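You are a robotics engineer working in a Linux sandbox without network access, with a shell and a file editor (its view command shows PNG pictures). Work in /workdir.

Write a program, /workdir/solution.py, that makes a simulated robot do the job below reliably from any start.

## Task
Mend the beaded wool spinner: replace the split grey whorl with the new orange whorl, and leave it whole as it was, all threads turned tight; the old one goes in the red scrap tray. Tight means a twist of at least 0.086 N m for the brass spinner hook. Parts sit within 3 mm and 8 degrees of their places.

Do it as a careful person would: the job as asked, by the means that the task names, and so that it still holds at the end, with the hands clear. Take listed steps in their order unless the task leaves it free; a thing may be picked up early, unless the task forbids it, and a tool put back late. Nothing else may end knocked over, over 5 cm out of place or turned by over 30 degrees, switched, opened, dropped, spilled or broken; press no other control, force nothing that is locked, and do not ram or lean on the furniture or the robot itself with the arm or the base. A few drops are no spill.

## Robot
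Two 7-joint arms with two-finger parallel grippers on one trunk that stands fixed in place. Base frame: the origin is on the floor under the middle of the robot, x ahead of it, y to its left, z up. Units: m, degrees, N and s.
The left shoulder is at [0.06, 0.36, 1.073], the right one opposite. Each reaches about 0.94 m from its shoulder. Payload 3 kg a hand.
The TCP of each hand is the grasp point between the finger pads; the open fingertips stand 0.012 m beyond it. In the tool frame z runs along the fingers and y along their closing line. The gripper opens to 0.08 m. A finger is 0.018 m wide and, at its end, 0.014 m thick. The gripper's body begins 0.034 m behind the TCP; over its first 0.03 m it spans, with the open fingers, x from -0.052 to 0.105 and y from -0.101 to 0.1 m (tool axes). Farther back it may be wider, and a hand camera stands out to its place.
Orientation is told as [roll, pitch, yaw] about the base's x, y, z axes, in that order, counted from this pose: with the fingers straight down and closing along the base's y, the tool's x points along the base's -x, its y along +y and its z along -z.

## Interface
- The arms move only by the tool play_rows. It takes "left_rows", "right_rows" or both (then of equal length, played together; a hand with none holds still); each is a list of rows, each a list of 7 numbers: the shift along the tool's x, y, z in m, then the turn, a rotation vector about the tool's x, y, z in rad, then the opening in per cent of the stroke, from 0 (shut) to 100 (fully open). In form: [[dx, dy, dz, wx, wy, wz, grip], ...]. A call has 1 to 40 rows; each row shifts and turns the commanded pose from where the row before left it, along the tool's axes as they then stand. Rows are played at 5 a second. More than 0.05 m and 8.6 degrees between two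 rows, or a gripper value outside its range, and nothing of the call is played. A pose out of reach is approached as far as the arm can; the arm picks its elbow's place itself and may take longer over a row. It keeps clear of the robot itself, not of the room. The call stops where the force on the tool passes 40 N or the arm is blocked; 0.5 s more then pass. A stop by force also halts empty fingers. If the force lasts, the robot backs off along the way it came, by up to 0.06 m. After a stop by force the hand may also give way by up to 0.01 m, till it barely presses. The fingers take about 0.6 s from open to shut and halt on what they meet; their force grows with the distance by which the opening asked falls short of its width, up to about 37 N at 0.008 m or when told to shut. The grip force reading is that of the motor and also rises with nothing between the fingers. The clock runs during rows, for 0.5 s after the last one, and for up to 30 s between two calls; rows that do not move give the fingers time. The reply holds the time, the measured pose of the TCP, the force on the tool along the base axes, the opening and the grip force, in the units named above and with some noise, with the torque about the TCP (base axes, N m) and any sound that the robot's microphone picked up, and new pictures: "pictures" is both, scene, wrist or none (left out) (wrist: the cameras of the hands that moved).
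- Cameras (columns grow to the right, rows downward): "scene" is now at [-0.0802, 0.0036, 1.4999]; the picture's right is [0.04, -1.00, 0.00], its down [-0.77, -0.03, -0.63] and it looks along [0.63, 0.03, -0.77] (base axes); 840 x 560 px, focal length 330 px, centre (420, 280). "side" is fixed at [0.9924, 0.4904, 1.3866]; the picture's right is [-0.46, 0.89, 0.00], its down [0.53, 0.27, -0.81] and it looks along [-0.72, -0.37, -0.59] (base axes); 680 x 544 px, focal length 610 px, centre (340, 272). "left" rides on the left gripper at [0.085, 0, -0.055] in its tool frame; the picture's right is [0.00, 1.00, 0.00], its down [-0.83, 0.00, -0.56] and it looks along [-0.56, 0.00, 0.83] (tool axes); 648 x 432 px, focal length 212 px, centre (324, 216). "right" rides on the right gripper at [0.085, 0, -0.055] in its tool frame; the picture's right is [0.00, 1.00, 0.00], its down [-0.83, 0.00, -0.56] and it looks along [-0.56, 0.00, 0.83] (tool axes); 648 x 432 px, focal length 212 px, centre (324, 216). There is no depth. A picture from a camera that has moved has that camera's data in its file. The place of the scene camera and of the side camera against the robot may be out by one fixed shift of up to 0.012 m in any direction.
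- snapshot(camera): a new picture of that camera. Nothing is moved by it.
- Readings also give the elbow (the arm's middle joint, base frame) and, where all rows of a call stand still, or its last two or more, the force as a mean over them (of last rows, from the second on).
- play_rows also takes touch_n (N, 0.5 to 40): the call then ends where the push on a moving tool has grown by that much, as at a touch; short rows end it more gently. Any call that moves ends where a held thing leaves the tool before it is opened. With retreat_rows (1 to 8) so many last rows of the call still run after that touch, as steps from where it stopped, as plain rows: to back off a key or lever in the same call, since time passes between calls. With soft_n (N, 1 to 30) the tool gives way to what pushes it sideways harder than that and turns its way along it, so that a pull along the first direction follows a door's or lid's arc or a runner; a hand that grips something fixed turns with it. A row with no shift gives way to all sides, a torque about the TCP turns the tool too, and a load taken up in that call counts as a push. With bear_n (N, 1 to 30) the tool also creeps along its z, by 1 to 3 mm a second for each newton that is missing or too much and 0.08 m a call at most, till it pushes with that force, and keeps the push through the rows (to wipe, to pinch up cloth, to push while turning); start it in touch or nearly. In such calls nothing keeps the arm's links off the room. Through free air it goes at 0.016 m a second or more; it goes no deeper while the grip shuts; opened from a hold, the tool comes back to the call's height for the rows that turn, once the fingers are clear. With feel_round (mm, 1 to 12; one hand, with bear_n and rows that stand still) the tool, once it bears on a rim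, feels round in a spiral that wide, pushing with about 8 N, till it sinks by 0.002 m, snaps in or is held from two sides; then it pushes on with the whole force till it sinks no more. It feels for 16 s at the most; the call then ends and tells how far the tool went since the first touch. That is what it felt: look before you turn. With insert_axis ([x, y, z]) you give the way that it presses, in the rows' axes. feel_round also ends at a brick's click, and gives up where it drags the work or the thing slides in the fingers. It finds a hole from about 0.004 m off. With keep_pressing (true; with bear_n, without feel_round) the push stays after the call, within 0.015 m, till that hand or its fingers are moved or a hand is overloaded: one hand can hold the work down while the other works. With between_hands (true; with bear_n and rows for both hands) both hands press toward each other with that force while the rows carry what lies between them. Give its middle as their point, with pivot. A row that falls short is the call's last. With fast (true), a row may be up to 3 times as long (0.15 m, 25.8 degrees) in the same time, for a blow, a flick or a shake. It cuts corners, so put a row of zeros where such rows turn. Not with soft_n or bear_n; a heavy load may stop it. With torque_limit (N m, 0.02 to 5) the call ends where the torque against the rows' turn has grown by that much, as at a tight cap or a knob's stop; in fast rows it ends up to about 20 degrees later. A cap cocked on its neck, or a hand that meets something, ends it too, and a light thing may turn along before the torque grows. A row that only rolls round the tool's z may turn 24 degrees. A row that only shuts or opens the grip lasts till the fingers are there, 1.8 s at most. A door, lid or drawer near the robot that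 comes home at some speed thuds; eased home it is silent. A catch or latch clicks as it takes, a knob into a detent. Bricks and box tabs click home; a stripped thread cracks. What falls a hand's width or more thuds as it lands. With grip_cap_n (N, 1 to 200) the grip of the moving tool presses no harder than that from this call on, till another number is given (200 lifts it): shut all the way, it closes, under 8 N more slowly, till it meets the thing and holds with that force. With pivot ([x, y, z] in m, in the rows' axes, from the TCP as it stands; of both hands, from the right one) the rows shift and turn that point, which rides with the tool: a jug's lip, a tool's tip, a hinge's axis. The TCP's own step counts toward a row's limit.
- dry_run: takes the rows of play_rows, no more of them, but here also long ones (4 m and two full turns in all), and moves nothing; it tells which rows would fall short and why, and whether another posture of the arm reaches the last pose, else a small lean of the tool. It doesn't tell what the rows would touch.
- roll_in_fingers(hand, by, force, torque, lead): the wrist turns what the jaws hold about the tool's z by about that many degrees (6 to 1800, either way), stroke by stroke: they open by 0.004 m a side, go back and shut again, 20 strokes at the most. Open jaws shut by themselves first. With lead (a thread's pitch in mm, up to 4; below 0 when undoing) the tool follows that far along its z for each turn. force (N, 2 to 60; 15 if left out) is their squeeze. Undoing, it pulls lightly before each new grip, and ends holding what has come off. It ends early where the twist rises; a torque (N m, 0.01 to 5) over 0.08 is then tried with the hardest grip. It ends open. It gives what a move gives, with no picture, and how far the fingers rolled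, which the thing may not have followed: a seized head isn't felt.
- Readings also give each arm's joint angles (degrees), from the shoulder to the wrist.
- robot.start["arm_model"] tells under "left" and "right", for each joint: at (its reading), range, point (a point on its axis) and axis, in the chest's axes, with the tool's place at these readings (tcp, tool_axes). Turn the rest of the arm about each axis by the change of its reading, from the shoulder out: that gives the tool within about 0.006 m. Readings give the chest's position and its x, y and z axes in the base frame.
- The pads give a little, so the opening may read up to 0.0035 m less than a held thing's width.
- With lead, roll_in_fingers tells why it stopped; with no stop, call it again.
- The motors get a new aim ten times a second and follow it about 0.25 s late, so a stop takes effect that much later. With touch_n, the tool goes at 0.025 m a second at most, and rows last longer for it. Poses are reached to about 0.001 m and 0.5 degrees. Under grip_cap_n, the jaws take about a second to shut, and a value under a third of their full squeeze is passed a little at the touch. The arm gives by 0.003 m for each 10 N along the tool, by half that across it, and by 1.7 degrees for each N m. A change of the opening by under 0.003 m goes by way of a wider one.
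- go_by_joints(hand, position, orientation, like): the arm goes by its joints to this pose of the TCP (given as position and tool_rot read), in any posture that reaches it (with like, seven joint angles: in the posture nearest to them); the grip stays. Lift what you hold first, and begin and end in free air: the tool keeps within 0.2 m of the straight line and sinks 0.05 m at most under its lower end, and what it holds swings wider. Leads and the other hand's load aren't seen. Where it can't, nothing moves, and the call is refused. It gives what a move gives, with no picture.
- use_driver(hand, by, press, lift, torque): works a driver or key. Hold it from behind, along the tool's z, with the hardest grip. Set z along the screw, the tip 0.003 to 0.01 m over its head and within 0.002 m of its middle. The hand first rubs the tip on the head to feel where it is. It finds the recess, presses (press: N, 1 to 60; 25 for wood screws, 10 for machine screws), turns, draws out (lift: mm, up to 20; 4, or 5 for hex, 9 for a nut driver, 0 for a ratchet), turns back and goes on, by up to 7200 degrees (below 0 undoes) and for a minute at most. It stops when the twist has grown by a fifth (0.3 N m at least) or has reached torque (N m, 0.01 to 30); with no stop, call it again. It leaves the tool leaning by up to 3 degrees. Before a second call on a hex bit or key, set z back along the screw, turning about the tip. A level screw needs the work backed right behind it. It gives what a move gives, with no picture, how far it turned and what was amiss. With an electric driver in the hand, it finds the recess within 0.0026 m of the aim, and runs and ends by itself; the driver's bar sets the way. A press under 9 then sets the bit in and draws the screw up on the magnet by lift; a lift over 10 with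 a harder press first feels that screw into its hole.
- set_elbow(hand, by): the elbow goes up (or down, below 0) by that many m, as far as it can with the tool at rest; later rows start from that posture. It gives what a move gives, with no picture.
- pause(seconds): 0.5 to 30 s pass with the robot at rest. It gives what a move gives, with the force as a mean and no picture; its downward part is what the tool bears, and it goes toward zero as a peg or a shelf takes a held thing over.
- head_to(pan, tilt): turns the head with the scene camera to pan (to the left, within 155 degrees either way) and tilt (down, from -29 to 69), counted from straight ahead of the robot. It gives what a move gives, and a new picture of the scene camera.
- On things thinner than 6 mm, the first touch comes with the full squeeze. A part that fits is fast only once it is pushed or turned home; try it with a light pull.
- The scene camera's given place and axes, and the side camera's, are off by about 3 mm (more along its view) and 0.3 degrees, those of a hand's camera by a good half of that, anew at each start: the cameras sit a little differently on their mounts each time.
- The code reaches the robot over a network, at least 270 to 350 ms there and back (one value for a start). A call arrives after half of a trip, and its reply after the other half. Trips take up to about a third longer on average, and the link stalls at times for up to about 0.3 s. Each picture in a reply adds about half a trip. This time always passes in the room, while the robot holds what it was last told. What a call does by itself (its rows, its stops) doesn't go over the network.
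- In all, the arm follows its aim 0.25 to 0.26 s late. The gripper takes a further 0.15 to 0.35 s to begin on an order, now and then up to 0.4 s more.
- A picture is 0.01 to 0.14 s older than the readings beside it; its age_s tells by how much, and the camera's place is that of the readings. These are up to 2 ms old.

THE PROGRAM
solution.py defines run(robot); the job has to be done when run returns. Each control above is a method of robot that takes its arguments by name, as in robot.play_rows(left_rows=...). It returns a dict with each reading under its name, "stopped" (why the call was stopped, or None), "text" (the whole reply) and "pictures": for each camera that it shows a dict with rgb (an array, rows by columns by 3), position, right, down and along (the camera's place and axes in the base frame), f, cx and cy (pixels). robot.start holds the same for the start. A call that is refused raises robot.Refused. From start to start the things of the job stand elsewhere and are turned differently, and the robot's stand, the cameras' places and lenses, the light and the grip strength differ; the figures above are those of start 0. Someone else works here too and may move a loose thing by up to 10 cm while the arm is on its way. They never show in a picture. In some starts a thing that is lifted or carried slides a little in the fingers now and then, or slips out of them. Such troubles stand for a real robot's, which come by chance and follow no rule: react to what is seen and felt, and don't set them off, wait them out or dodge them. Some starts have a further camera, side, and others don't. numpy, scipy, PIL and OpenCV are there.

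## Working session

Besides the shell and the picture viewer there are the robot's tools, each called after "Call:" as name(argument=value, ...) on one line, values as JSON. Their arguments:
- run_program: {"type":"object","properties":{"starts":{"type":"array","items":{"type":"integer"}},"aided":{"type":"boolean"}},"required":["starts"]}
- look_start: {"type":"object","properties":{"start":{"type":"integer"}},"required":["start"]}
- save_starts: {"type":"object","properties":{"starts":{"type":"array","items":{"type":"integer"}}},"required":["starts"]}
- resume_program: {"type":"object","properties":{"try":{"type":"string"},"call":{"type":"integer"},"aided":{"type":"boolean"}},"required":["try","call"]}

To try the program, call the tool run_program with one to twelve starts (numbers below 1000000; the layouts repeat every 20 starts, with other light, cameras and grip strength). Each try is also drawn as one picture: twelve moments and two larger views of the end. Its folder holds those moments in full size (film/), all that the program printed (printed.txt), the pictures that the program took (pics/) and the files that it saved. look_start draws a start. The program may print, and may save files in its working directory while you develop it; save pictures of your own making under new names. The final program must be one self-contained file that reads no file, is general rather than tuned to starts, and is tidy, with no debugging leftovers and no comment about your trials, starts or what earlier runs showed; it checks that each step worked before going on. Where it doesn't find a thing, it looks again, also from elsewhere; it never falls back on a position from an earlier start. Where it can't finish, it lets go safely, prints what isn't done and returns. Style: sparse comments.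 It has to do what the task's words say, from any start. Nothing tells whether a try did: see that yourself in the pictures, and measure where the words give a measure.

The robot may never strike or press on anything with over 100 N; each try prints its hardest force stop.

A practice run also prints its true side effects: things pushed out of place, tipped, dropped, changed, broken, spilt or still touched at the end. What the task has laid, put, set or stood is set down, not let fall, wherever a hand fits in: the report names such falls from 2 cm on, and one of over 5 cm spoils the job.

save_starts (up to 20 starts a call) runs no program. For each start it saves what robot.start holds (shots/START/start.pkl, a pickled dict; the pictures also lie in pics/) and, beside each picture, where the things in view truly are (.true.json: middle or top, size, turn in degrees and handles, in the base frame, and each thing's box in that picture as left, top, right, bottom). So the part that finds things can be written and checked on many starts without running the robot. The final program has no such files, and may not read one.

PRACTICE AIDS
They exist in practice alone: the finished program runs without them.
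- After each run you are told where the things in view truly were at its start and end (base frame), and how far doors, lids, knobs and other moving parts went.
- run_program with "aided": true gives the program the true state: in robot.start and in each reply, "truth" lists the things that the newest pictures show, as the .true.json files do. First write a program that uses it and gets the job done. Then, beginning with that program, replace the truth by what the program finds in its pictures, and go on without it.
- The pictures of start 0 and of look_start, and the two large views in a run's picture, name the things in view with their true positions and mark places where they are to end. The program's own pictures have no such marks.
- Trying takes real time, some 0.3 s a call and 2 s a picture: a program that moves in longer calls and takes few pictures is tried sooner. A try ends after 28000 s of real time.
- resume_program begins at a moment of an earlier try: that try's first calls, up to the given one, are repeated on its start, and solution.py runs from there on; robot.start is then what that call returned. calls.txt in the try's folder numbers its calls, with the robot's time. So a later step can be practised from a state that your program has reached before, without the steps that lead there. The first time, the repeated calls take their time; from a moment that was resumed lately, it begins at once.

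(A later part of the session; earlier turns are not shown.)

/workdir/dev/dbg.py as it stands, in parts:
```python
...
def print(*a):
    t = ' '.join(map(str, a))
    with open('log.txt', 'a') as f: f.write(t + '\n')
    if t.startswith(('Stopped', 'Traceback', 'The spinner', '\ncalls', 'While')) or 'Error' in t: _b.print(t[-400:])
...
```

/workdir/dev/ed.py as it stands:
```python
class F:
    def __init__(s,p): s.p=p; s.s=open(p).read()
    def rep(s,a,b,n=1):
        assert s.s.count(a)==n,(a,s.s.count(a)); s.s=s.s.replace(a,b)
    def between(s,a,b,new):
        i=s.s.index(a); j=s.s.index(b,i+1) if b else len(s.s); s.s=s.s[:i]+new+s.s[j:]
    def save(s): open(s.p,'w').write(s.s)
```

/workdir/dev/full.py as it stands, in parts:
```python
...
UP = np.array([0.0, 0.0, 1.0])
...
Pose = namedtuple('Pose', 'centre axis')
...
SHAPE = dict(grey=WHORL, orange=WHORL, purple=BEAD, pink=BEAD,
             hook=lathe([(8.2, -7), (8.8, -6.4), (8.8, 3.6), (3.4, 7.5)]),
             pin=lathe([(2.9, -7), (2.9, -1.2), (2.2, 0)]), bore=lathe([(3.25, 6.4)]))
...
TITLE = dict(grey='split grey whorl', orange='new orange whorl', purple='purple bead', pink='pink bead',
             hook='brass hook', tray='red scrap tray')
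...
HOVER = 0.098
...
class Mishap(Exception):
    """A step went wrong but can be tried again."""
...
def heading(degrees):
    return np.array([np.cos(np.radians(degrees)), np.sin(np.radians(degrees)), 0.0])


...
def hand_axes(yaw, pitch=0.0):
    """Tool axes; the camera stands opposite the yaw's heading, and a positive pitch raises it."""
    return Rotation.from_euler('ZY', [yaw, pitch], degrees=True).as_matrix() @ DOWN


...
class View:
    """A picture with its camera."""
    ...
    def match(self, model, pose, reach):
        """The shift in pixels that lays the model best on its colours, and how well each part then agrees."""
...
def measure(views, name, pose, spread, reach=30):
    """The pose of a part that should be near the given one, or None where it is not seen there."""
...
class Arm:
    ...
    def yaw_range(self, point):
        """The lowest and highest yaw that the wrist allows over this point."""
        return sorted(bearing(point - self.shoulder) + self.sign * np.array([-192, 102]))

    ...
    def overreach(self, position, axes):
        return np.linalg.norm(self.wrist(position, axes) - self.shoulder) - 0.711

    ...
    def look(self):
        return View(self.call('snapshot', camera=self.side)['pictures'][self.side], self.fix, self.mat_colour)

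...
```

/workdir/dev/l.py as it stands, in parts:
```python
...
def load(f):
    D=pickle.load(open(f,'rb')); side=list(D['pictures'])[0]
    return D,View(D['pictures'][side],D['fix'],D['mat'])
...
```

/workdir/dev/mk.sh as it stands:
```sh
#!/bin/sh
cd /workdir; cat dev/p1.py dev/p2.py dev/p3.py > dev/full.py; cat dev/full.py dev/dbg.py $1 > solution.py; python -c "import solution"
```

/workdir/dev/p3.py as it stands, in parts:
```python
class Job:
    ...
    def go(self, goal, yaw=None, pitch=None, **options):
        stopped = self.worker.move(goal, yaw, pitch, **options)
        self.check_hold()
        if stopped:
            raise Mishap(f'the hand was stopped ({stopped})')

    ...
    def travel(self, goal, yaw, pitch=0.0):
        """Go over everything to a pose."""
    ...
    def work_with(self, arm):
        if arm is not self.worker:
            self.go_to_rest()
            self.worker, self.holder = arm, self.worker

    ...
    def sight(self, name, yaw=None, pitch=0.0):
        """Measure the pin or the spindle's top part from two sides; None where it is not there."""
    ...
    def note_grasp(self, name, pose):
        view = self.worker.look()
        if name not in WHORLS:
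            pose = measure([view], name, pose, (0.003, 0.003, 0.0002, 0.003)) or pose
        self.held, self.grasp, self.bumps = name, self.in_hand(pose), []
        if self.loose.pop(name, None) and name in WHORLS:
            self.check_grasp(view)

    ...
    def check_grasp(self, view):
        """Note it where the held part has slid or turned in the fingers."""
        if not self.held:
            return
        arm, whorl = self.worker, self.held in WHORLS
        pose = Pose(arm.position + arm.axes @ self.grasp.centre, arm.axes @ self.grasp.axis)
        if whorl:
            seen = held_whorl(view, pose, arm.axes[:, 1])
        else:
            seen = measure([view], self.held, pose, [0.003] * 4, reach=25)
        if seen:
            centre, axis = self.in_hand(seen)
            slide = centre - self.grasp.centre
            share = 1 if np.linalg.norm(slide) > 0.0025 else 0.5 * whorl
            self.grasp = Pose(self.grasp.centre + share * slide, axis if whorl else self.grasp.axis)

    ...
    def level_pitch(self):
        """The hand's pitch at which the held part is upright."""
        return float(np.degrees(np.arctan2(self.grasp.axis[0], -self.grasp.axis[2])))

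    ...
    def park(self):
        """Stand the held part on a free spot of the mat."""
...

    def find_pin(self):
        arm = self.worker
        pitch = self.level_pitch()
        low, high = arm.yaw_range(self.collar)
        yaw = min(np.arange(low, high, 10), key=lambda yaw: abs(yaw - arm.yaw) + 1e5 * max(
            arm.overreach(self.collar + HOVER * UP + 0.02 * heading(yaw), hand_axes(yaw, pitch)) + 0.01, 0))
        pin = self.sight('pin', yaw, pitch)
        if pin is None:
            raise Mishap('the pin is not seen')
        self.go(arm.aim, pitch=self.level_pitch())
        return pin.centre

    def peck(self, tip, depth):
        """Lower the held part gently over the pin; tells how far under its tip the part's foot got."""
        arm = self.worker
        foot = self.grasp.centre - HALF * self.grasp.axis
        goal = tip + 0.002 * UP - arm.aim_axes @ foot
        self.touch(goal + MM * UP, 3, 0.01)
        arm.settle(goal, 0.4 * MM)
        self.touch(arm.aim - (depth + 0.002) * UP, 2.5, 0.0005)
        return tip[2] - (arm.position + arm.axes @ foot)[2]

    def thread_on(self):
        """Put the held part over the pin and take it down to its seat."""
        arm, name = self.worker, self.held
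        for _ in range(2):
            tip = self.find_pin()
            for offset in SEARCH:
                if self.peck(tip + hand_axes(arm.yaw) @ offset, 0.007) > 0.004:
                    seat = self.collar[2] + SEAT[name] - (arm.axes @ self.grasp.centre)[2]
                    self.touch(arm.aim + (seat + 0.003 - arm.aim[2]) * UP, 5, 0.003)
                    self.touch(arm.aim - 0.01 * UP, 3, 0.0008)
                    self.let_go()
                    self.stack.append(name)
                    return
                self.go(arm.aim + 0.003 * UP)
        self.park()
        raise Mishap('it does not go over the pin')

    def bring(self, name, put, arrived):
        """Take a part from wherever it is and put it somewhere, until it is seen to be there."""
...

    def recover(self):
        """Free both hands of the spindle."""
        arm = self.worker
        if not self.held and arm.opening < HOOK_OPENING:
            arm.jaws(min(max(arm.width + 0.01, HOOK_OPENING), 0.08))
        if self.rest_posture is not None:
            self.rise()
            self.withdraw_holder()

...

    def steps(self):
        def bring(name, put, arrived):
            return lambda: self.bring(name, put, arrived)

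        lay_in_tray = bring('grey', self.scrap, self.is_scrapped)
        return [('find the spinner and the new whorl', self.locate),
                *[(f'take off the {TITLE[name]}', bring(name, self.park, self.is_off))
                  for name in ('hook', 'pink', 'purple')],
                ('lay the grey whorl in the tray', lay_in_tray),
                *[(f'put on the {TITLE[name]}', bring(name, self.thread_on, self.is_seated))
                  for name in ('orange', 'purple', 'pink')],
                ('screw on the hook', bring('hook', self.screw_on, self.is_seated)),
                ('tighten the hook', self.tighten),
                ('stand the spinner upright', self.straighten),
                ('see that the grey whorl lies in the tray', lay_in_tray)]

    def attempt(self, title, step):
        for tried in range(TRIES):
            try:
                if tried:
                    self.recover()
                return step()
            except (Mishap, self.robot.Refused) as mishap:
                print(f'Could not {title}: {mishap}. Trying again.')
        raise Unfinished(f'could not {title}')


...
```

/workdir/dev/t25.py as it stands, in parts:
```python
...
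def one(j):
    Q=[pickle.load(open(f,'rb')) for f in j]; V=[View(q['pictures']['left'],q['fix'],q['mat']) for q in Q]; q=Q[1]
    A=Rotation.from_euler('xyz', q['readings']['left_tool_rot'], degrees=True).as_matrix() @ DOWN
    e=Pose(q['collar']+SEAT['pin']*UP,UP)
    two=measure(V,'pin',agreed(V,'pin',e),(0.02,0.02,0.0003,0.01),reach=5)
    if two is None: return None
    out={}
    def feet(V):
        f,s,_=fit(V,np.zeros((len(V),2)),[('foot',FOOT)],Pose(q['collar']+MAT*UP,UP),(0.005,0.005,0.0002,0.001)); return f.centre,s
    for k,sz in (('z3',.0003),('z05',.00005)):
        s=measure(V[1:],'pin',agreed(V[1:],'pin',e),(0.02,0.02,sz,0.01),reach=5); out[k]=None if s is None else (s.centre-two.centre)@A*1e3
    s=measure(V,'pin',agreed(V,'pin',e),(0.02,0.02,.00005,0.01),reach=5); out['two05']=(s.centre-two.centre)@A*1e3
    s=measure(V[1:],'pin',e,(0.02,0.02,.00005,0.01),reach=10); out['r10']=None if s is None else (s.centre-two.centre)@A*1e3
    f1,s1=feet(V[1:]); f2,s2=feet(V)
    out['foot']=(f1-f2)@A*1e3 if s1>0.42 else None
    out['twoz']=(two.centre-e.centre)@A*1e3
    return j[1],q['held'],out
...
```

```bash
cd /workdir; sed -i "s/q\['pictures'\]\['left'\]/next(iter(q['pictures'].values()))/; s/q\['readings'\]\['left_tool_rot'\]/q['readings'][next(iter(q['pictures']))+'_tool_rot']/" dev/t25.py; time OMP_NUM_THREADS=1 python dev/t25.py
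```

```text
z3 163 163 162 mean [ 0.02 -0.   -0.04] sd [0.66 0.29 0.16] p95 [1.11 0.83 0.26] max [ 7.65 12.71  1.29]
z05 163 163 162 mean [ 0.02 -0.   -0.04] sd [0.66 0.29 0.16] p95 [1.11 0.82 0.27] max [ 7.66 12.71  1.28]
two05 163 163 163 mean [ 0.01 -0.   -0.03] sd [0.05 0.07 0.12] p95 [0.11 0.12 0.24] max [0.35 0.57 0.34]
r10 163 163 163 mean [ 0.02  0.   -0.04] sd [0.72 0.44 0.18] p95 [1.14 0.91 0.28] max [3.75 3.38 1.3 ]
foot 163 135 135 mean [ 0.06 -0.07 -0.  ] sd [0.16 0.2  0.02] p95 [0.33 0.38 0.04] max [0.45 0.7  0.06]
twoz 163 163 162 mean [ 0.19 -0.21  0.02] sd [1.53 1.48 0.14] p95 [3.69 3.66 0.28] max [5.1  3.96 0.85]
('runs/028_start100/q0252.pkl', 'orange', {'z3': array([ 0.13, -0.02, -0.14]), 'z05': array([ 0.14, -0.02, -0.17]), 'two05': array([ 0.  ,  0.01, -0.13]), 'r10': array([-2.57,  3.38,  0.4 ]), 'foot': array([-0.04,  0.09,  0.01]), 'twoz': array([ 1.99, -2.98, -0.28])})
('runs/028_start100/q0294.pkl', 'purple', {'z3': array([ 1.99,  1.83, -0.18]), 'z05': array([ 1.99,  1.83, -0.17]), 'two05': array([-0.01, -0.01,  0.04]), 'r10': array([ 2.  ,  1.83, -0.18]), 'foot': array([ 0.11,  0.18, -0.01]), 'twoz': array([ 0.96, -3.96, -0.13])})
('runs/028_start105/q0150.pkl', None, {'z3': array([-2.14, -0.01,  0.1 ]), 'z05': array([-2.14, -0.01,  0.1 ]), 'two05': array([-0.03, -0.03,  0.09]), 'r10': array([-2.14, -0.01,  0.1 ]), 'foot': array([0.07, 0.24, 0.02]), 'twoz': array([-0.42,  0.47, -0.1 ])})
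('runs/028_start108/q0299.pkl', 'purple', {'z3': array([-0.28, -1.02, -0.04]), 'z05': array([-0.27, -1.02, -0.05]), 'two05': array([ 0.01,  0.04, -0.05]), 'r10': array([-0.28, -1.03, -0.05]), 'foot': array([ 0.01, -0.1 , -0.  ]), 'twoz': array([0.37, 3.88, 0.05])})
('runs/028_start112/q0302.pkl', 'purple', {'z3': array([-1.08,  0.07,  0.06]), 'z05': array([-1.08,  0.07,  0.06]), 'two05': array([-0.06, -0.03,  0.07]), 'r10': array([-1.08,  0.06,  0.06]), 'foot': array([ 0.03, -0.22,  0.  ]), 'twoz': array([ 0.37, -0.32, -0.07])})
('runs/028_start119/q0145.pkl', None, {'z3': array([-1.13, -0.19,  0.  ]), 'z05': array([-1.14, -0.19,  0.01]), 'two05': array([-0.  , -0.  ,  0.01]), 'r10': array([-1.13, -0.19,  0.01]), 'foot': array([-0.33, -0.24,  0.01]), 'twoz': array([ 0.94, -0.41, -0.01])})
('runs/028_start119/q0340.pkl', 'pink', {'z3': array([ 3.2 ,  1.38, -1.29]), 'z05': array([ 3.13,  1.4 , -1.28]), 'two05': array([ 0.05,  0.02, -0.24]), 'r10': array([ 3.19,  1.39, -1.3 ]), 'foot': array([-0.04, -0.25,  0.01]), 'twoz': array([-0.05, -0.16,  0.25])})
('runs/028_start119/q0358.pkl', None, {'z3': array([ 3.77,  0.94, -0.16]), 'z05': array([ 3.78,  0.94, -0.17]), 'two05': array([ 0.07,  0.02, -0.14]), 'r10': array([ 3.75,  0.96, -0.17]), 'foot': array([ 0.09, -0.42, -0.05]), 'twoz': array([-1.15, -0.1 ,  0.16])})
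('runs/031_start114/q0388.pkl', 'pink', {'z3': array([ 3.29, -0.01, -0.16]), 'z05': array([ 3.3 , -0.01, -0.18]), 'two05': array([-0.04, -0.01,  0.17]), 'r10': array([ 3.32, -0.01, -0.18]), 'foot': array([ 0.03, -0.07, -0.01]), 'twoz': array([ 0.13, -0.2 , -0.18])})
('runs/032_start102/q0260.pkl', 'orange', {'z3': array([-7.65, 12.71,  0.  ]), 'z05': array([-7.66, 12.71,  0.01]), 'two05': array([-0.01, -0.01,  0.02]), 'r10': array([-0.04,  0.  ,  0.03]), 'foot': array([-0.01, -0.09, -0.  ]), 'twoz': array([ 4.01,  1.24, -0.04])})
('runs/032_start120/q0270.pkl', 'orange', {'z3': array([ 0.34,  0.01, -0.28]), 'z05': array([ 0.36,  0.01, -0.31]), 'two05': array([ 0.01,  0.12, -0.23]), 'r10': array([ 2.92, -2.04, -0.86]), 'foot': array([ 0.08, -0.17, -0.04]), 'twoz': array([ 5.1 ,  0.48, -0.85])})
('runs/032_start123/q0311.pkl', 'purple', {'z3': array([-1.11, -0.14, -0.09]), 'z05': array([-1.12, -0.14, -0.09]), 'two05': array([ 0.01,  0.03, -0.1 ]), 'r10': array([-1.14, -0.15, -0.09]), 'foot': array([-0.12,  0.16,  0.01]), 'twoz': array([-0.  ,  3.73,  0.1 ])})
('runs/032_start127/q0368.pkl', 'pink', {'z3': array([-1.1 , -0.09,  0.23]), 'z05': array([-1.06, -0.01,  0.21]), 'two05': array([-0.01, -0.12,  0.21]), 'r10': array([-1.08, -0.04,  0.21]), 'foot': array([ 0.26, -0.17, -0.01]), 'twoz': array([ 0.07, -0.42, -0.21])})
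('runs/032_start132/q0351.pkl', 'pink', {'z3': array([-1.56,  0.87, -0.05]), 'z05': array([-1.55,  0.88, -0.05]), 'two05': array([ 0.02, -0.09, -0.06]), 'r10': array([-1.56,  0.85, -0.05]), 'foot': array([-0.02,  0.34, -0.01]), 'twoz': array([3.28, 1.46, 0.03])})
('runs/032_start139/q0151.pkl', None, {'z3': array([-1.05, -0.07,  0.26]), 'z05': array([-1.05, -0.07,  0.26]), 'two05': array([-0.35,  0.02,  0.25]), 'r10': array([-1.05, -0.07,  0.26]), 'foot': array([-0.01, -0.03,  0.  ]), 'twoz': array([ 0.95,  0.85, -0.26])})
real	0m18.918s
user	0m36.161s
sys	0m0.166s
```

```bash
cd /workdir; for i in 1 2 3; do cp dev/p$i.py dev/p${i}_v6.bak; done; cat > /tmp/e.py <<'EOF'
import sys; sys.path.insert(0,'dev')
from ed import F
f=F('dev/p3.py')
f.rep("pose = measure([view], name, pose, (0.003, 0.003, 0.0002, 0.003)) or pose","pose = measure([view], name, pose, (0.0003, 0.0003, 0.00005, 0.003), reach=3) or pose")
f.rep("seen = measure([view], self.held, pose, [0.003] * 4, reach=25)","seen = measure([view], self.held, pose, (0.0002, 0.0002, 0.004, 0.003), reach=25)")
f.between("    def find_pin(self):","    def peck(",'''    def over_pin(self, pin):
        """Carry the held part up to the pin, which is measured anew unless it is seen at the given pose."""
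        arm, pitch = self.worker, self.level_pitch()
        low, high = arm.yaw_range(self.collar)
        places = {yaw: self.collar + HOVER * UP + 0.02 * heading(yaw) for yaw in np.arange(low, high, 10)}
        yaw = min(places, key=lambda yaw: (max(arm.overreach(places[yaw], hand_axes(yaw, pitch)), -0.01),
                                           abs(yaw - arm.yaw)))
        if pin:
            self.travel(places[yaw], yaw, pitch)
            view = arm.look()
            self.check_grasp(view)
            if view.match([('pin', SHAPE['pin'])], pin, 2)[1][0] < 0.3:
                pin = None
        pin = pin or self.sight('pin', yaw, pitch)
        if pin is None:
            raise Mishap('the pin is not seen')
        if abs(self.level_pitch() - arm.pitch) > 1:
            self.go(arm.aim, pitch=self.level_pitch())
        return pin.centre

''')
f.rep('''    def thread_on(self):
        """Put the held part over the pin and take it down to its seat."""
        arm, name = self.worker, self.held
        for _ in range(2):
            tip = self.find_pin()
''','''    def thread_on(self, pin):
        """Put the held part over the pin and take it down to its seat."""
        arm, name = self.worker, self.held
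        for known in (pin, None):
            tip = self.over_pin(known)
''')
f.rep('''                self.go(arm.aim + 0.003 * UP)
        self.park()
''','''                self.go(arm.aim + 0.003 * UP)
                self.check_grasp(arm.look())
        self.park()
''')
f.rep('''    def recover(self):
''','''    def put_on(self, name):
        """Measure the pin with the hand still empty, so that the part hangs over the spindle only briefly."""
        pin = None
        if not self.held:
            self.work_with(self.main)
            pin = self.sight('pin')
        self.bring(name, partial(self.thread_on, pin), self.is_seated)

    def recover(self):
''')
f.between("    def steps(self):","    def attempt(",'''    def steps(self):
        lay_in_tray = partial(self.bring, 'grey', self.scrap, self.is_scrapped)
        return [('find the spinner and the new whorl', self.locate),
                *[(f'take off the {TITLE[name]}', partial(self.bring, name, self.park, self.is_off))
                  for name in ('hook', 'pink', 'purple')],
                ('lay the grey whorl in the tray', lay_in_tray),
                *[(f'put on the {TITLE[name]}', partial(self.put_on, name)) for name in ('orange', 'purple', 'pink')],
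                ('screw on the hook', partial(self.bring, 'hook', self.screw_on, self.is_seated)),
                ('tighten the hook', self.tighten),
                ('stand the spinner upright', self.straighten),
                ('see that the grey whorl lies in the tray', lay_in_tray)]

''')
f.save()
EOF
python /tmp/e.py; sh dev/mk.sh; awk 'length>120 {print FILENAME":"FNR": "length}' dev/full.py
cat > dev/t26.py <<'EOF'
import pickle,sys,glob,re,numpy as np,cv2
sys.path.insert(0,'dev'); from full import *
from multiprocessing import Pool
np.set_printoptions(suppress=True, precision=2, linewidth=200)
J=[]
for d in sorted(glob.glob('runs/028_*')+glob.glob('runs/03[12]_*')):
    for m in re.finditer(r'#(\d+) sight\(pin,[^\n]*?-> P\(\[\s*(\S+)\s+(\S+)\s+(\S+?)\s*\]',open(d+'/log.txt').read()):
        J.append((d+'/q%04d.pkl'%int(m[1]),np.array([float(m[k]) for k in (2,3,4)])))
def one(j):
    q=pickle.load(open(j[0],'rb')); v=View(next(iter(q['pictures'].values())),q['fix'],q['mat'])
    sc=lambda c: v.match([('pin',SHAPE['pin'])],Pose(c,UP),2)[1][0]
    return [sc(j[1])]+[max(sc(j[1]+r*heading(a)) for a in range(0,360,45)) for r in (0.003,0.005,0.008,0.015)]+[np.median([sc(j[1]+r*heading(a)) for a in range(0,360,45)]) for r in (0.003,0.005,0.015)]
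if __name__=='__main__':
    R=np.array(Pool(2).map(one,J)); print(len(R)); print(np.percentile(R,[0,2,10,50,90,100],0))
EOF
OMP_NUM_THREADS=1 python dev/t26.py
```

```text
106
[[0.58 0.58 0.33 0.   0.   0.37 0.07 0.  ]
 [0.66 0.58 0.34 0.   0.   0.41 0.08 0.  ]
 [0.68 0.63 0.35 0.02 0.   0.43 0.11 0.  ]
 [0.76 0.7  0.48 0.19 0.03 0.49 0.16 0.  ]
 [0.84 0.81 0.56 0.46 0.46 0.55 0.2  0.  ]
 [0.91 0.87 0.71 0.53 0.61 0.6  0.26 0.04]]
```

```bash
cd /workdir && ls dev && md5sum dev/final_v1.py solution.py dev/full.py && cat dev/mk.sh dev/sum.sh && wc -l dev/p1.py dev/p2.py dev/p3.py
```

```text
base.py
dbg.py
e1.py
e10.py
e11.py
e12.py
e13.py
e14.py
e15.py
e2.py
e3.py
e4.py
e5.py
e6.py
e7.py
e8.py
e9.py
ed.py
final_v1.py
fit.pkl
full.py
inject.py
kin.py
l.py
mk.sh
mkres.py
p1.py
p1_v1.bak
p1_v2.bak
p1_v3.bak
p1_v4.bak
p1_v5.bak
p1_v6.bak
p2.py
p2_v1.bak
p2_v2.bak
p2_v3.bak
p2_v4.bak
p2_v5.bak
p2_v6.bak
p3.py
p3_v1.bak
p3_v2.bak
p3_v3.bak
p3_v4.bak
p3_v5.bak
p3_v6.bak
q.py
s1.py
s2.py
s3.py
s4.py
stats.py
sum.sh
t1.py
t10.py
t11.py
t12.py
t13.py
t14.py
t15.py
t16.py
t17.py
t18.py
t19.py
t2.py
t20.py
t21.py
t22.py
t23.py
t24.py
t25.py
t26.py
t3.py
t4.py
t5.py
t6.py
t7.py
t8.py
t9.py
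view.py
vis.py
ffd7a30d4faf351331f164e1ce51c7a7  dev/final_v1.py
c27f2a020955f0b646727e01cfd60490  solution.py
c8a2994d85404b1a86b7b965878ac85a  dev/full.py
#!/bin/sh
cd /workdir; cat dev/p1.py dev/p2.py dev/p3.py > dev/full.py; cat dev/full.py dev/dbg.py $1 > solution.py; python -c "import solution"
#!/bin/sh
for r in runs/$1_*; do echo "== $r $(grep -c '^  #.* peck' $r/log.txt) pecks"; grep -E "Could not|Stopped|While|Trace|FAIL|DROP|heard|out of reach| moved |lie .* tilt [1-9]|lie .* t[1-9][0-9]+\]|plan_grip.*None" $r/log.txt | grep -v "hook moved.*0\.9[0-9]*\] tilt" | cut -c1-${2:-190} | head -${3:-25}; done
  360 dev/p1.py
  148 dev/p2.py
  770 dev/p3.py
 1278 total
```

```bash
cd /workdir && cat dev/p3.py
```

```text
class Job:
    def __init__(self, robot):
        self.robot = robot
        self.readings = dict(robot.start)
        self.worker, self.holder = (Arm(robot, self.readings, side) for side in ('left', 'right'))
        self.main = self.collar = None
        self.stack = ['grey', 'purple', 'pink', 'hook']
        self.loose = {}
        self.tray = None
        self.free_spots, self.rim, self.bumps = [], [], []
        self.held = self.grasp = None
        self.hold = self.rest_posture = None

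    # Moving

    def go(self, goal, yaw=None, pitch=None, **options):
        stopped = self.worker.move(goal, yaw, pitch, **options)
        self.check_hold()
        if stopped:
            raise Mishap(f'the hand was stopped ({stopped})')

    def touch(self, goal, force, step):
        """Move the working hand until it meets something; tells whether it did."""
        stopped = self.worker.move(goal, step=step, touch_n=force)
        self.check_hold()
        return bool(stopped)

    def check_hold(self):
        if self.held and self.worker.width < RADIUS[self.held]:
            self.held = None
            raise Mishap('it is no longer in the fingers')

    def way_out(self, position, axes):
        """Two points: back along the fingers up to the collar's level, then straight up till clear of the spindle."""
        bend = position + axes[:, 2] * max(self.collar[2] - position[2], 0) / axes[2, 2]
        return bend, bend + max(self.collar[2] + HOVER - bend[2], 0) * UP

    def rise(self):
        arm = self.worker
        if self.collar is not None:
            for point in self.way_out(arm.aim, arm.aim_axes):
                if point[2] > arm.aim[2] + 3 * MM:
                    self.go(point, step=0.025)

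    def travel(self, goal, yaw, pitch=0.0):
        """Go over everything to a pose."""
        arm, (bend, entry) = self.worker, self.way_out(goal, hand_axes(yaw, pitch))
        self.rise()
        if max(abs(pitch), abs(arm.pitch)) > 5 and abs(yaw - arm.yaw) > 30:
            self.go(arm.pulled_in(self.collar + HOVER * UP), pitch=0)
            self.go(arm.aim, yaw)
        try:
            self.go(entry, yaw, pitch)
            for point in (bend, goal) if span(bend - goal) > MM else (goal,):
                if point[2] < arm.aim[2] - 0.1 * MM:
                    self.go(point, touch_n=8)
        except FellShort:
            self.bumps.append(bend)
            raise

    def go_to_rest(self):
        self.rise()
        self.go(self.worker.rest_place(), 0, 0)

    def work_with(self, arm):
        if arm is not self.worker:
            self.go_to_rest()
            self.worker, self.holder = arm, self.worker

    def obstacles(self, leave_out):
        column = [(z, 0.005) for z in np.arange(MAT, SEAT['pin'] - 0.004, 0.004)]
        column += [(MAT, 0.026), (MAT + 0.017, 0.021), (MAT + 0.033, 0.016), (-0.004, 0.01)]
        balls = [(*self.collar + z * UP, radius) for z, radius in column]
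        balls += [(*point, 0.003) for point in self.rim + self.bumps]
        parts = {name: Pose(self.collar + SEAT[name] * UP, UP) for name in self.stack} | self.loose
        for name, pose in parts.items():
            if name in leave_out:
                continue
            ring = [(RADIUS[name] - 0.009) * heading(angle) for angle in range(0, 360, 20)]
            wire = [z * UP for z in (0.008, 0.016, 0.022)] if name == 'hook' else []
            balls += [(*pose.centre + point @ across(pose.axis), 0.009) for point in ring + wire]
        if self.tray and 'tray' not in leave_out:
            centre, turn = self.tray
            balls += [(*centre + 0.043 * heading(side) + along * heading(side + 90) + 0.008 * UP, 0.003)
                      for side in turn + np.arange(0, 360, 90) for along in np.linspace(-0.043, 0.043, 14)]
        return np.array(balls)

    def plan(self, point, holds, opening, leave_out, yaws=np.arange(0, 360, 10)):
        """The yaw and pitch that bring a point of the hand to a place with the most room, and that room.

        Holds tells for each allowed pitch which point of the hand that is."""
        arm, balls = self.worker, self.obstacles(leave_out)
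        low, high = arm.yaw_range(point)
        yaws = [yaw for yaw in low + (yaws - low) % 360 if yaw < high]
        tip = self.collar + SEAT['pin'] * UP
        choices = []
        for pitch, offset in holds.items():
            for yaw in yaws:
                axes = hand_axes(yaw, pitch)
                position = point - axes @ offset
                entry = self.way_out(position, axes)[1]
                sweep = span(entry - FLANGE * axes[:, 2] - self.collar)
                too_far = max(arm.overreach(position, axes), arm.overreach(entry, axes)) > 0
                if too_far or (pitch and sweep > WORK_RADIUS):
                    continue
                wrist = arm.wrist(position, axes)
                room = min(hand_clearance(position, axes, opening, balls),
                           max(wrist[2] - tip[2] - 0.048, span(wrist - tip) - 0.12))
                merit = min(room, 0.011) + 0.05 * min(room, 0.03) - 3e-4 * abs(pitch) - 4e-6 * abs(yaw - arm.yaw)
                choices.append((room > 0.003, merit, yaw, pitch, room))
        return max(choices)[2:] if choices else (None, None, -1.0)

    # Looking

    def find_spindle(self):
        views = [View(picture) for picture in self.readings['pictures'].values()]
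        bead = find_beads(views)
        for pan, ahead, yaw in ((0, 0.4, 0), (30, 0.55, 60), (-30, 0.55, -60)):
            if bead is not None:
                break
            for arm in (self.worker, self.holder):
                arm.move([ahead, arm.sign * 0.25, 1.2], yaw, 0)
                views.append(arm.look())
            views.append(View(self.worker.call('head_to', pan=pan, tilt=45)['pictures']['scene']))
            bead = find_beads(views)
        if bead is None:
            raise Unfinished('the spinner was not found')
        self.collar = bead - SEAT['purple'] * UP
        far = [arm.overreach(bead + 0.03 * UP, DOWN) for arm in (self.worker, self.holder)]
        if far[0] > max(far[1], -0.02):
            self.worker, self.holder = self.holder, self.worker
        self.main = self.worker
        self.holder.move(self.holder.rest_place(), 0, 0)

    def calibrate(self):
        """Measure the spindle from all round; that also shows how the camera sits on the hand."""
        arm, model = self.worker, stack_model(self.stack)
        outward = bearing(self.collar - arm.shoulder)
        self.travel(self.collar + 0.13 * UP, outward + arm.sign * 50)
        views = []
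        for turn, pitch in ((50, 0), (0, -20), (-30, 0), (-90, 22), (-90, -20), (-120, 0), (-185, 0)):
            goal, yaw = self.collar + 0.088 * UP, outward + arm.sign * turn
            if arm.overreach(goal, hand_axes(yaw, pitch)) < 0.005:
                self.go(goal, yaw, pitch)
                views.append(arm.look())
        pose = Pose(self.collar, UP)
        for _ in range(2):
            matches = [view.match(model, pose, 40) for view in views]
            good = [(view, shift) for view, (shift, scores) in zip(views, matches) if scores.mean() > 0.35]
            if len(good) < 4:
                raise Mishap('the spinner is not where it was seen')
            pose, share, arm.fix = fit(*zip(*good), model, pose, (0.02, 0.02, 0.02, 0.01), calibrate=True)
        if share < 0.35:
            raise Mishap('the spinner is not seen clearly')
        self.collar = pose.centre
        self.note_mat(views)

    def note_mat(self, views):
        """Take the mat's colour as this camera's reference."""
        ring = self.collar + MAT * UP + lathe([(45, 0), (55, 0), (65, 0)])[None]
        colours = np.vstack([view.sample(view.rgb, ring)[0] for view in views])
        self.worker.mat_colour = commonest(colours[colours.min(1) > 0])

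    def survey(self, turn=0, shift=np.zeros(3)):
        """Look down on the board from three sides, and note the loose parts, the tray and the free spots."""
        arm = self.worker
        low, high = arm.yaw_range(self.collar + shift)
        views = []
        for yaw in sorted(turn + np.linspace(low + 50, high - 50, 3), reverse=bool(arm.yaw > (low + high) / 2)):
            self.travel(arm.pulled_in(self.collar + shift + 0.16 * UP - 0.045 * heading(yaw)), yaw)
            if arm.mat_colour is None:
                self.note_mat([arm.look()])
            views.append(arm.look())
        seen = {name: self.spot(views, name) for name in PARTS if name not in self.stack and name != self.held}
        seen = {name: pose for name, pose in seen.items() if pose}
        self.loose.update(seen)
        trays = [tray_pose(view, view.on_level(pixel, self.collar[2] + MAT + TRAY_HEIGHT / 2), 12)
                 for view in views for pixel, _ in view.blobs('tray', 400)[:2]]
        trays = [tray for tray in trays if tray[2] > 0.4 and span(tray[0] - self.collar) < 0.45]
        if trays:
            self.tray = max(trays, key=lambda tray: tray[2])[:2]
        self.map_mat(views)
        return seen

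    def spot(self, views, name):
        """Where at least two views show a part lying: on the table, or on the spindle's whorl."""
        levels = [(MAT + HALF, 0.028, 0.5)]
        if self.stack and name not in WHORLS:
            levels.append((3 * HALF, ON_PIN, 0.032))
        best, best_score = None, 0
        for view, (height, nearest, farthest) in product(views, levels):
            for pixel, area in view.blobs(name, 12)[:25]:
                pose = Pose(view.on_level(pixel, self.collar[2] + height), UP)
                size = area / max(cv2.contourArea(view.hull(pose.centre + SHAPE[name])), 1)
                if nearest < span(pose.centre - self.collar) < farthest and 0.3 < size < 1.8:
                    scores = {other: other.match([(name, SHAPE[name])], pose, 9)[1][0] for other in views}
                    agreeing = [other for other in views if scores[other] > 0.4]
                    if len(agreeing) > 1 and sum(scores.values()) > best_score:
                        pose = measure(agreeing, name, pose, (0.005, 0.005, 0.005, 0.003), reach=9)
                        if span(pose.centre - self.collar) > nearest:
                            best, best_score = pose, sum(scores.values())
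        return best

    def map_mat(self, views):
        cell = 0.002
        steps = np.arange(-0.2, 0.2, cell)
        grid = self.collar + np.stack([*np.meshgrid(steps, steps), np.full((len(steps),) * 2, MAT)], -1)
        shares = [view.sample(np.float32(cv2.medianBlur(view.mask('mat'), 3)), grid) for view in views]
        bare = np.uint8(np.max(shares, 0) > 0.5)
        _, patches = cv2.connectedComponents(bare, connectivity=4)
        near = patches[(span(grid - self.collar) < 0.07) & (bare > 0)]
        if not near.size:
            return
        mat = patches == np.bincount(near).argmax()
        middle, sides, turn = cv2.minAreaRect(np.float32(grid[mat][:, :2]))
        if abs(np.prod(sides) / MAT_AREA - 1) < 0.05:
            corners = cv2.boxPoints((middle, (sides[0] + 0.006, sides[1] + 0.006), turn))
            self.rim = [np.append(point, grid[0, 0, 2])
                        for i in range(4) for point in np.linspace(corners[i - 1], corners[i], 60)]
        room = cell * cv2.distanceTransform(np.uint8(mat), cv2.DIST_L2, 5)
        merit = np.minimum(room - 0.008, span(grid - self.collar) - 0.068)[::3, ::3].ravel()
        order = np.argsort(-merit)[:np.sum(merit > 0.006)]
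        self.free_spots = [spot for spot in grid[::3, ::3].reshape(-1, 3)[order] if self.main.overreach(spot, DOWN) < 0]

    def sight(self, name, yaw=None, pitch=0.0):
        """Measure the pin or the spindle's top part from two sides; None where it is not there."""
        arm = self.worker
        low, high = arm.yaw_range(self.collar)
        yaw = np.clip(arm.yaw if yaw is None else yaw, low, high)
        views = []
        for turn, lean in ((yaw + (80 if yaw < (low + high) / 2 else -80), 0.0), (yaw, pitch)):
            self.travel(self.collar + HOVER * UP + (0.02 if self.held else -0.01) * heading(turn), turn, lean)
            views.append(arm.look())
            self.check_grasp(views[-1])
        expected = Pose(self.collar + SEAT[name] * UP, UP)
        if name == 'pin':
            pose = measure(views, name, agreed(views, name, expected), (0.02, 0.02, 0.0003, 0.01), reach=5)
        else:
            pose = measure(views, name, expected, (0.02, 0.02, 0.005, 0.01), reach=40)
        if pose is None or not 0 < pose.centre[2] - self.collar[2] < SEAT['pin'] + 0.012:
            return None
        # The shaft can lean a little in its foot; anything more is a shift of the board, if the foot bears that out.
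        off = (pose.centre - self.collar) * LEVEL
        collar = self.collar + off * max(1 - 0.003 / max(span(off), 1e-6), 0)
        foot, share, _ = fit(views, np.zeros((2, 2)), [('foot', FOOT)], Pose(collar + MAT * UP, UP),
                             (0.005, 0.005, 0.0002, 0.001))
        if share > 0.42:
            self.collar = collar + (foot.centre - collar) * LEVEL
        elif span(off) < ON_PIN:
            self.collar = collar
        return pose if span(pose.centre - self.collar) < ON_PIN else None

    def find(self, name):
        """Look for a part where it ought to be, then from other sides, on the spindle and on the table."""
        def on_spindle(yaw=None):
            pose = self.sight(name, yaw)
            if pose:
                self.stack.append(name)
                self.loose.pop(name, None)
            return pose

        def lying(turn=0, shift=np.zeros(3)):
            return self.survey(turn, shift).get(name)

        low, high = self.worker.yaw_range(self.collar)
        last = (self.loose[name].centre - self.collar) * LEVEL if name in self.loose else np.zeros(3)
        looks = [lying, on_spindle, partial(lying, 40, last), partial(on_spindle, low + 20), partial(lying, -40),
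                 partial(on_spindle, high - 20)]
        looks += [partial(lying, 0, 0.14 * heading(side)) for side in range(0, 360, 90)]
        if name in self.stack:
            self.stack.remove(name)
            looks.insert(0, on_spindle)
        for look in looks:
            pose = look()
            if pose:
                return pose
        raise Unfinished(f'the {TITLE[name]} was not found')

    # Handling

    def close_on(self, name, pose):
        arm = self.worker
        arm.jaws(0)
        if name in BEADS and abs(arm.width + 0.001 - 2 * HALF) < 0.002:
            # Caught by its flat ends, a bead counts as lying.
            pose = Pose(pose.centre, arm.axes[:, 0])
        elif abs(arm.width + 0.001 - 2 * RADIUS[name]) > 0.004:
            raise Mishap('the fingers did not close on it')
        self.note_grasp(name, pose)

    def note_grasp(self, name, pose):
        view = self.worker.look()
        if name not in WHORLS:
            pose = measure([view], name, pose, (0.0003, 0.0003, 0.00005, 0.003), reach=3) or pose
< truncated lines 297-425 >
..., 0)])[None]).mean() > 0.6:
                        return self.set_down(centre)
                    break
            self.survey()
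        raise Mishap('there is no free spot for it')

    def tray_plan(self):
        """The hand's yaw and pitch at the tray, and whether the fingers go in, toward two of its corners."""
        centre, turn = self.tray
        holds = {self.level_pitch() + lean: self.grasp.centre for lean in (0, -6, 6, -12, 12)}
        for slack in (0, -6, 6):
            yaw, pitch, room = self.plan(centre, holds, 0.062, ['tray'], turn + slack + np.arange(45, 360, 90))
            if room > 0.005:
                return yaw, pitch, True
        yaw, pitch, room = self.plan(centre + 0.014 * UP, holds, 0.062, ['tray'])
        if room < 0.002:
            raise Unfinished('there is no room for the hand at the tray')
        return yaw, pitch, False

    def scrap(self):
        """Lay the held whorl in the tray."""
        arm = self.worker
        for survey_turn in (0, 0, 40, 40, -40, -40):
            if self.tray is None:
                self.survey(survey_turn)
                continue
            (centre, turn), (yaw, pitch, fits) = self.tray, self.tray_plan()
            for distance in (0.13, 0.05):
                self.travel(centre - hand_axes(yaw, pitch) @ (self.grasp.centre + distance * UP), yaw, pitch)
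                view = arm.look()
                self.check_grasp(view)
                seen, seen_turn, score = tray_pose(view, centre, 60)
                self.tray = (seen, seen_turn) if score > 0.35 else None
                if not self.tray or span(seen - centre) > 0.008 or abs(wrap(4 * (seen_turn - turn))) > 4 * 10:
                    break
                if distance > 0.1:
                    centre, turn, yaw = seen, seen_turn, yaw + wrap(4 * (seen_turn - turn)) / 4
            else:
                if fits:
                    return self.set_down(centre, gap=0.008)
                self.touch(centre + 0.0255 * UP - arm.aim_axes @ self.grasp.centre * LEVEL, 2, 0.002)
                self.loose[self.held] = Pose(centre, UP)
                return self.let_go()
        raise Mishap('the tray was not found')

    def over_pin(self, pin):
        """Carry the held part up to the pin, which is measured anew unless it is seen at the given pose."""
        arm, pitch = self.worker, self.level_pitch()
        low, high = arm.yaw_range(self.collar)
        places = {yaw: self.collar + HOVER * UP + 0.02 * heading(yaw) for yaw in np.arange(low, high, 10)}
        yaw = min(places, key=lambda yaw: (max(arm.overreach(places[yaw], hand_axes(yaw, pitch)), -0.01),
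                                           abs(yaw - arm.yaw)))
        if pin:
            self.travel(places[yaw], yaw, pitch)
            view = arm.look()
            self.check_grasp(view)
            if view.match([('pin', SHAPE['pin'])], pin, 2)[1][0] < 0.3:
                pin = None
        pin = pin or self.sight('pin', yaw, pitch)
        if pin is None:
            raise Mishap('the pin is not seen')
        if abs(self.level_pitch() - arm.pitch) > 1:
            self.go(arm.aim, pitch=self.level_pitch())
        return pin.centre

    def peck(self, tip, depth):
        """Lower the held part gently over the pin; tells how far under its tip the part's foot got."""
        arm = self.worker
        foot = self.grasp.centre - HALF * self.grasp.axis
        goal = tip + 0.002 * UP - arm.aim_axes @ foot
        self.touch(goal + MM * UP, 3, 0.01)
        arm.settle(goal, 0.4 * MM)
        self.touch(arm.aim - (depth + 0.002) * UP, 2.5, 0.0005)
        return tip[2] - (arm.position + arm.axes @ foot)[2]

    def thread_on(self, pin):
        """Put the held part over the pin and take it down to its seat."""
        arm, name = self.worker, self.held
        for known in (pin, None):
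            tip = self.over_pin(known)
            for offset in SEARCH:
                if self.peck(tip + hand_axes(arm.yaw) @ offset, 0.007) > 0.004:
                    seat = self.collar[2] + SEAT[name] - (arm.axes @ self.grasp.centre)[2]
                    self.touch(arm.aim + (seat + 0.003 - arm.aim[2]) * UP, 5, 0.003)
                    self.touch(arm.aim - 0.01 * UP, 3, 0.0008)
                    self.let_go()
                    self.stack.append(name)
                    return
                self.go(arm.aim + 0.003 * UP)
                self.check_grasp(arm.look())
        self.park()
        raise Mishap('it does not go over the pin')

    def bring(self, name, put, arrived):
        """Take a part from wherever it is and put it somewhere, until it is seen to be there."""
        for _ in range(6):
            if not self.held:
                self.work_with(self.main)
                pose = self.find(name)
                if arrived(name, pose):
                    return
                take = self.pick_up if name in self.loose else self.unscrew if name == 'hook' else self.draw_off
                take(name, pose)
            if abs(self.level_pitch()) > LEAN.get(name, 20) or self.worker is not self.main:
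                self.park()
            else:
                put()
        raise Mishap('it does not stay where it is put')

    def put_on(self, name):
        """Measure the pin with the hand still empty, so that the part hangs over the spindle only briefly."""
        pin = None
        if not self.held:
            self.work_with(self.main)
            pin = self.sight('pin')
        self.bring(name, partial(self.thread_on, pin), self.is_seated)

    def recover(self):
        """Free both hands of the spindle."""
        arm = self.worker
        if not self.held and arm.opening < HOOK_OPENING:
            arm.jaws(min(max(arm.width + 0.01, HOOK_OPENING), 0.08))
        if self.rest_posture is not None:
            self.rise()
            self.withdraw_holder()

    def is_off(self, name, pose):
        return name not in self.stack and pose.centre[2] < self.collar[2]

    def is_scrapped(self, name, pose):
        return name in self.loose and self.tray is not None and span(pose.centre - self.tray[0]) < 0.021

    def is_seated(self, name, pose):
        return name in self.stack and abs(pose.centre[2] - self.collar[2] - SEAT[name]) < 0.002

    # Steadying the shaft and turning the hook

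    def holder_yaw(self):
        return bearing(self.collar - self.holder.shoulder) + self.holder.sign * (180 - 38)

    def steady(self, by_collar):
        """Grip the shaft from the side: by its collar against a firm twist, or lower down, out of the way."""
        arm, yaw = self.holder, self.holder_yaw()
        height, pitch, width = (-0.011, 96, 0.0185) if by_collar else (-0.033, 90, 0.0078)
        self.hold = goal = self.collar + height * UP
        arm.jaws(0.04)
        if self.rest_posture is None:
            self.rest_posture = list(self.readings[arm.side + '_joint angles'])
            arm.swing(self.collar + 0.2 * heading(yaw) + 0.09 * UP, yaw, 90, SIDE_POSTURE)
            arm.move(goal + 0.05 * heading(yaw), yaw, pitch, step=0.03)
        if arm.move(goal, yaw, pitch, step=0.01, touch_n=8):
            raise Mishap('the steadying hand met something')
        arm.settle(goal)
        arm.jaws(0)
        if abs(arm.width - width) > 0.005:
            raise Mishap('the steadying hand missed the shaft')

    def withdraw_holder(self):
        arm = self.holder
        if self.rest_posture is not None:
            arm.jaws(0.04)
            arm.move(arm.aim + 0.05 * heading(arm.yaw), step=0.02)
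            arm.move(self.collar + 0.2 * heading(arm.yaw) + 0.09 * UP, pitch=90)
            arm.swing(arm.rest_place(), 0, 0, self.rest_posture)
            self.rest_posture = None

    def stroke(self, centre, start, by, force, **options):
        """Grip the hook anew and turn it along its thread; above 0 undoes it."""
        arm = self.worker
        arm.jaws(HOOK_OPENING)
        if abs(arm.pitch) > 0.3:
            arm.move(centre + DEPTH * UP, pitch=0)
        arm.spin(start - arm.yaw)
        arm.settle(centre + DEPTH * UP, 0.7 * MM)
        arm.jaws(0, force)
        if abs(arm.width + 0.001 - 2 * RADIUS['hook']) > 0.004:
            raise Mishap('the fingers did not close on it')
        return arm.spin(by, PITCH, **options)

    def reach_hook(self, yaw):
        """Measure the hook and come down round it."""
        self.worker.jaws(HOOK_OPENING)
        pose = self.sight('hook', yaw)
        if pose is None:
            raise Mishap('it is not on the spindle')
        self.travel(pose.centre + (DEPTH + 0.001) * UP, yaw)
        return pose.centre

    def gap(self, centre):
        """How far the hook stands over its seat."""
        return centre[2] - self.collar[2] - SEAT['hook']

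    def comes_off(self):
        """Pull lightly on the gripped hook; where its thread holds, let go and put the shaft back down."""
        arm = self.worker
        pressing = max(self.readings[arm.side + '_contact_force'][2], 0)
        if not self.touch(arm.aim + 0.007 * UP, 4 + pressing, 0.001):
            return True
        self.let_go()
        self.holder.settle(self.hold)
        return False

    def unscrew(self, name, pose):
        arm, middle = self.worker, self.holder_yaw()
        low = arm.yaw_range(self.collar)[0]
        self.travel(self.collar + HOVER * UP, middle)
        if self.gap(pose.centre) < 0.0015:
            self.steady(by_collar=True)
            self.stroke(self.reach_hook(middle - 45), middle - 45, 90, 200, turn=6)
            arm.jaws(HOOK_OPENING)
            arm.spin(-45)
        self.steady(by_collar=False)
        for attempt in range(4):
            centre = self.reach_hook(low)
            if attempt and self.gap(centre) < 0.0015:
                break
            for _ in range(4):
                self.stroke(centre, low, 288, 20)
                centre = centre + 0.8 * PITCH * UP
                if self.gap(centre) > 0.0052:
                    arm.jaws(0)
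                    if self.comes_off():
                        self.stack.remove(name)
                        self.note_grasp(name, Pose(arm.position - DEPTH * UP, UP))
                        return self.withdraw_holder()
        raise Mishap('it does not come off')

    def screw_on(self):
        """Start the held hook on the thread and run it down."""
        arm = self.worker
        high = arm.yaw_range(self.collar)[1]
        self.travel(self.collar + HOVER * UP, self.holder_yaw())
        self.steady(by_collar=False)
        pin = self.sight('pin', high)
        if pin is None:
            raise Mishap('the pin is not seen')
        for offset in SEARCH[1:]:
            self.peck(pin.centre + hand_axes(high) @ offset, 0.005)
            arm.spin(-288, PITCH, turn=8, about=self.grasp.centre, torque_limit=0.1)
            centre = arm.position + arm.axes @ self.grasp.centre
            if not self.comes_off():
                break
            arm.spin(high - arm.yaw)
        else:
            self.recover()
            self.park()
            raise Mishap('it does not take the thread')
        self.stack.append('hook')
        strokes = 3
        for _ in range(4):
            for _ in range(strokes):
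                self.stroke(centre, high, -288, 20)
                centre = centre - 0.8 * PITCH * UP
            centre = self.reach_hook(high)
            strokes = min(int((self.gap(centre) - 0.0009) / (0.8 * PITCH)), 3)
            if strokes < 1:
                break

    def tighten(self):
        """Turn the hook until a fresh grip twice meets the full twist at once."""
        arm, middle = self.worker, self.holder_yaw()
        self.travel(self.collar + HOVER * UP, middle)
        self.steady(by_collar=True)
        centre = self.reach_hook(middle + 45)
        stops = 0
        for _ in range(16):
            stopped = self.stroke(centre, middle + 45, -90, 200, turn=2.4, torque_limit=TIGHT)
            stops = stops + 1 if stopped and 'torque' in stopped else 0
            if stops > 1 and middle + 45 - arm.yaw < 20:
                break
        else:
            raise Mishap('the hook does not get tight')
        self.recover()

    def straighten(self):
        """Stand the shaft upright in its foot, as it was."""
        arm = self.worker
        for _ in range(2):
            pose = self.find('hook')
            if not self.is_seated('hook', pose):
                raise Unfinished('the hook is not on its seat')
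            lean = (pose.centre - self.collar) * LEVEL
            if span(lean) < 0.0012:
                break
            arm.jaws(HOOK_OPENING)
            self.travel(pose.centre + (DEPTH + 0.001) * UP, arm.yaw)
            self.stroke(pose.centre, arm.yaw, 0, 10)
            arm.settle(arm.position - lean, 0.4 * MM)
            arm.jaws(HOOK_OPENING)

    # The job

    def locate(self):
        self.find_spindle()
        self.calibrate()
        self.find('orange')

    def retire(self):
        """Set down what is still held, and take both hands clear."""
        for step in (self.recover, lambda: self.held and self.park(), self.lay_down, self.go_to_rest):
            try:
                step()
            except (Mishap, Unfinished, self.robot.Refused) as trouble:
                print(f'While clearing the hands: {trouble}')

    def lay_down(self):
        if self.held:
            self.touch(self.worker.aim - 0.25 * UP, 3, 0.003)
            self.let_go()

    def steps(self):
        lay_in_tray = partial(self.bring, 'grey', self.scrap, self.is_scrapped)
        return [('find the spinner and the new whorl', self.locate),
                *[(f'take off the {TITLE[name]}', partial(self.bring, name, self.park, self.is_off))
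                  for name in ('hook', 'pink', 'purple')],
                ('lay the grey whorl in the tray', lay_in_tray),
                *[(f'put on the {TITLE[name]}', partial(self.put_on, name)) for name in ('orange', 'purple', 'pink')],
                ('screw on the hook', partial(self.bring, 'hook', self.screw_on, self.is_seated)),
                ('tighten the hook', self.tighten),
                ('stand the spinner upright', self.straighten),
                ('see that the grey whorl lies in the tray', lay_in_tray)]

    def attempt(self, title, step):
        for tried in range(TRIES):
            try:
                if tried:
                    self.recover()
                return step()
            except (Mishap, self.robot.Refused) as mishap:
                print(f'Could not {title}: {mishap}. Trying again.')
        raise Unfinished(f'could not {title}')


def run(robot):
    job = Job(robot)
    to_do = job.steps()
    try:
        while to_do:
            job.attempt(*to_do[0])
            to_do.pop(0)
    except (Mishap, Unfinished, robot.Refused) as trouble:
        print(f'Stopped: {trouble}. Not done: {"; ".join(title for title, _ in to_do)}.')
    else:
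        print('The spinner is mended.')
    finally:
        job.retire()
```

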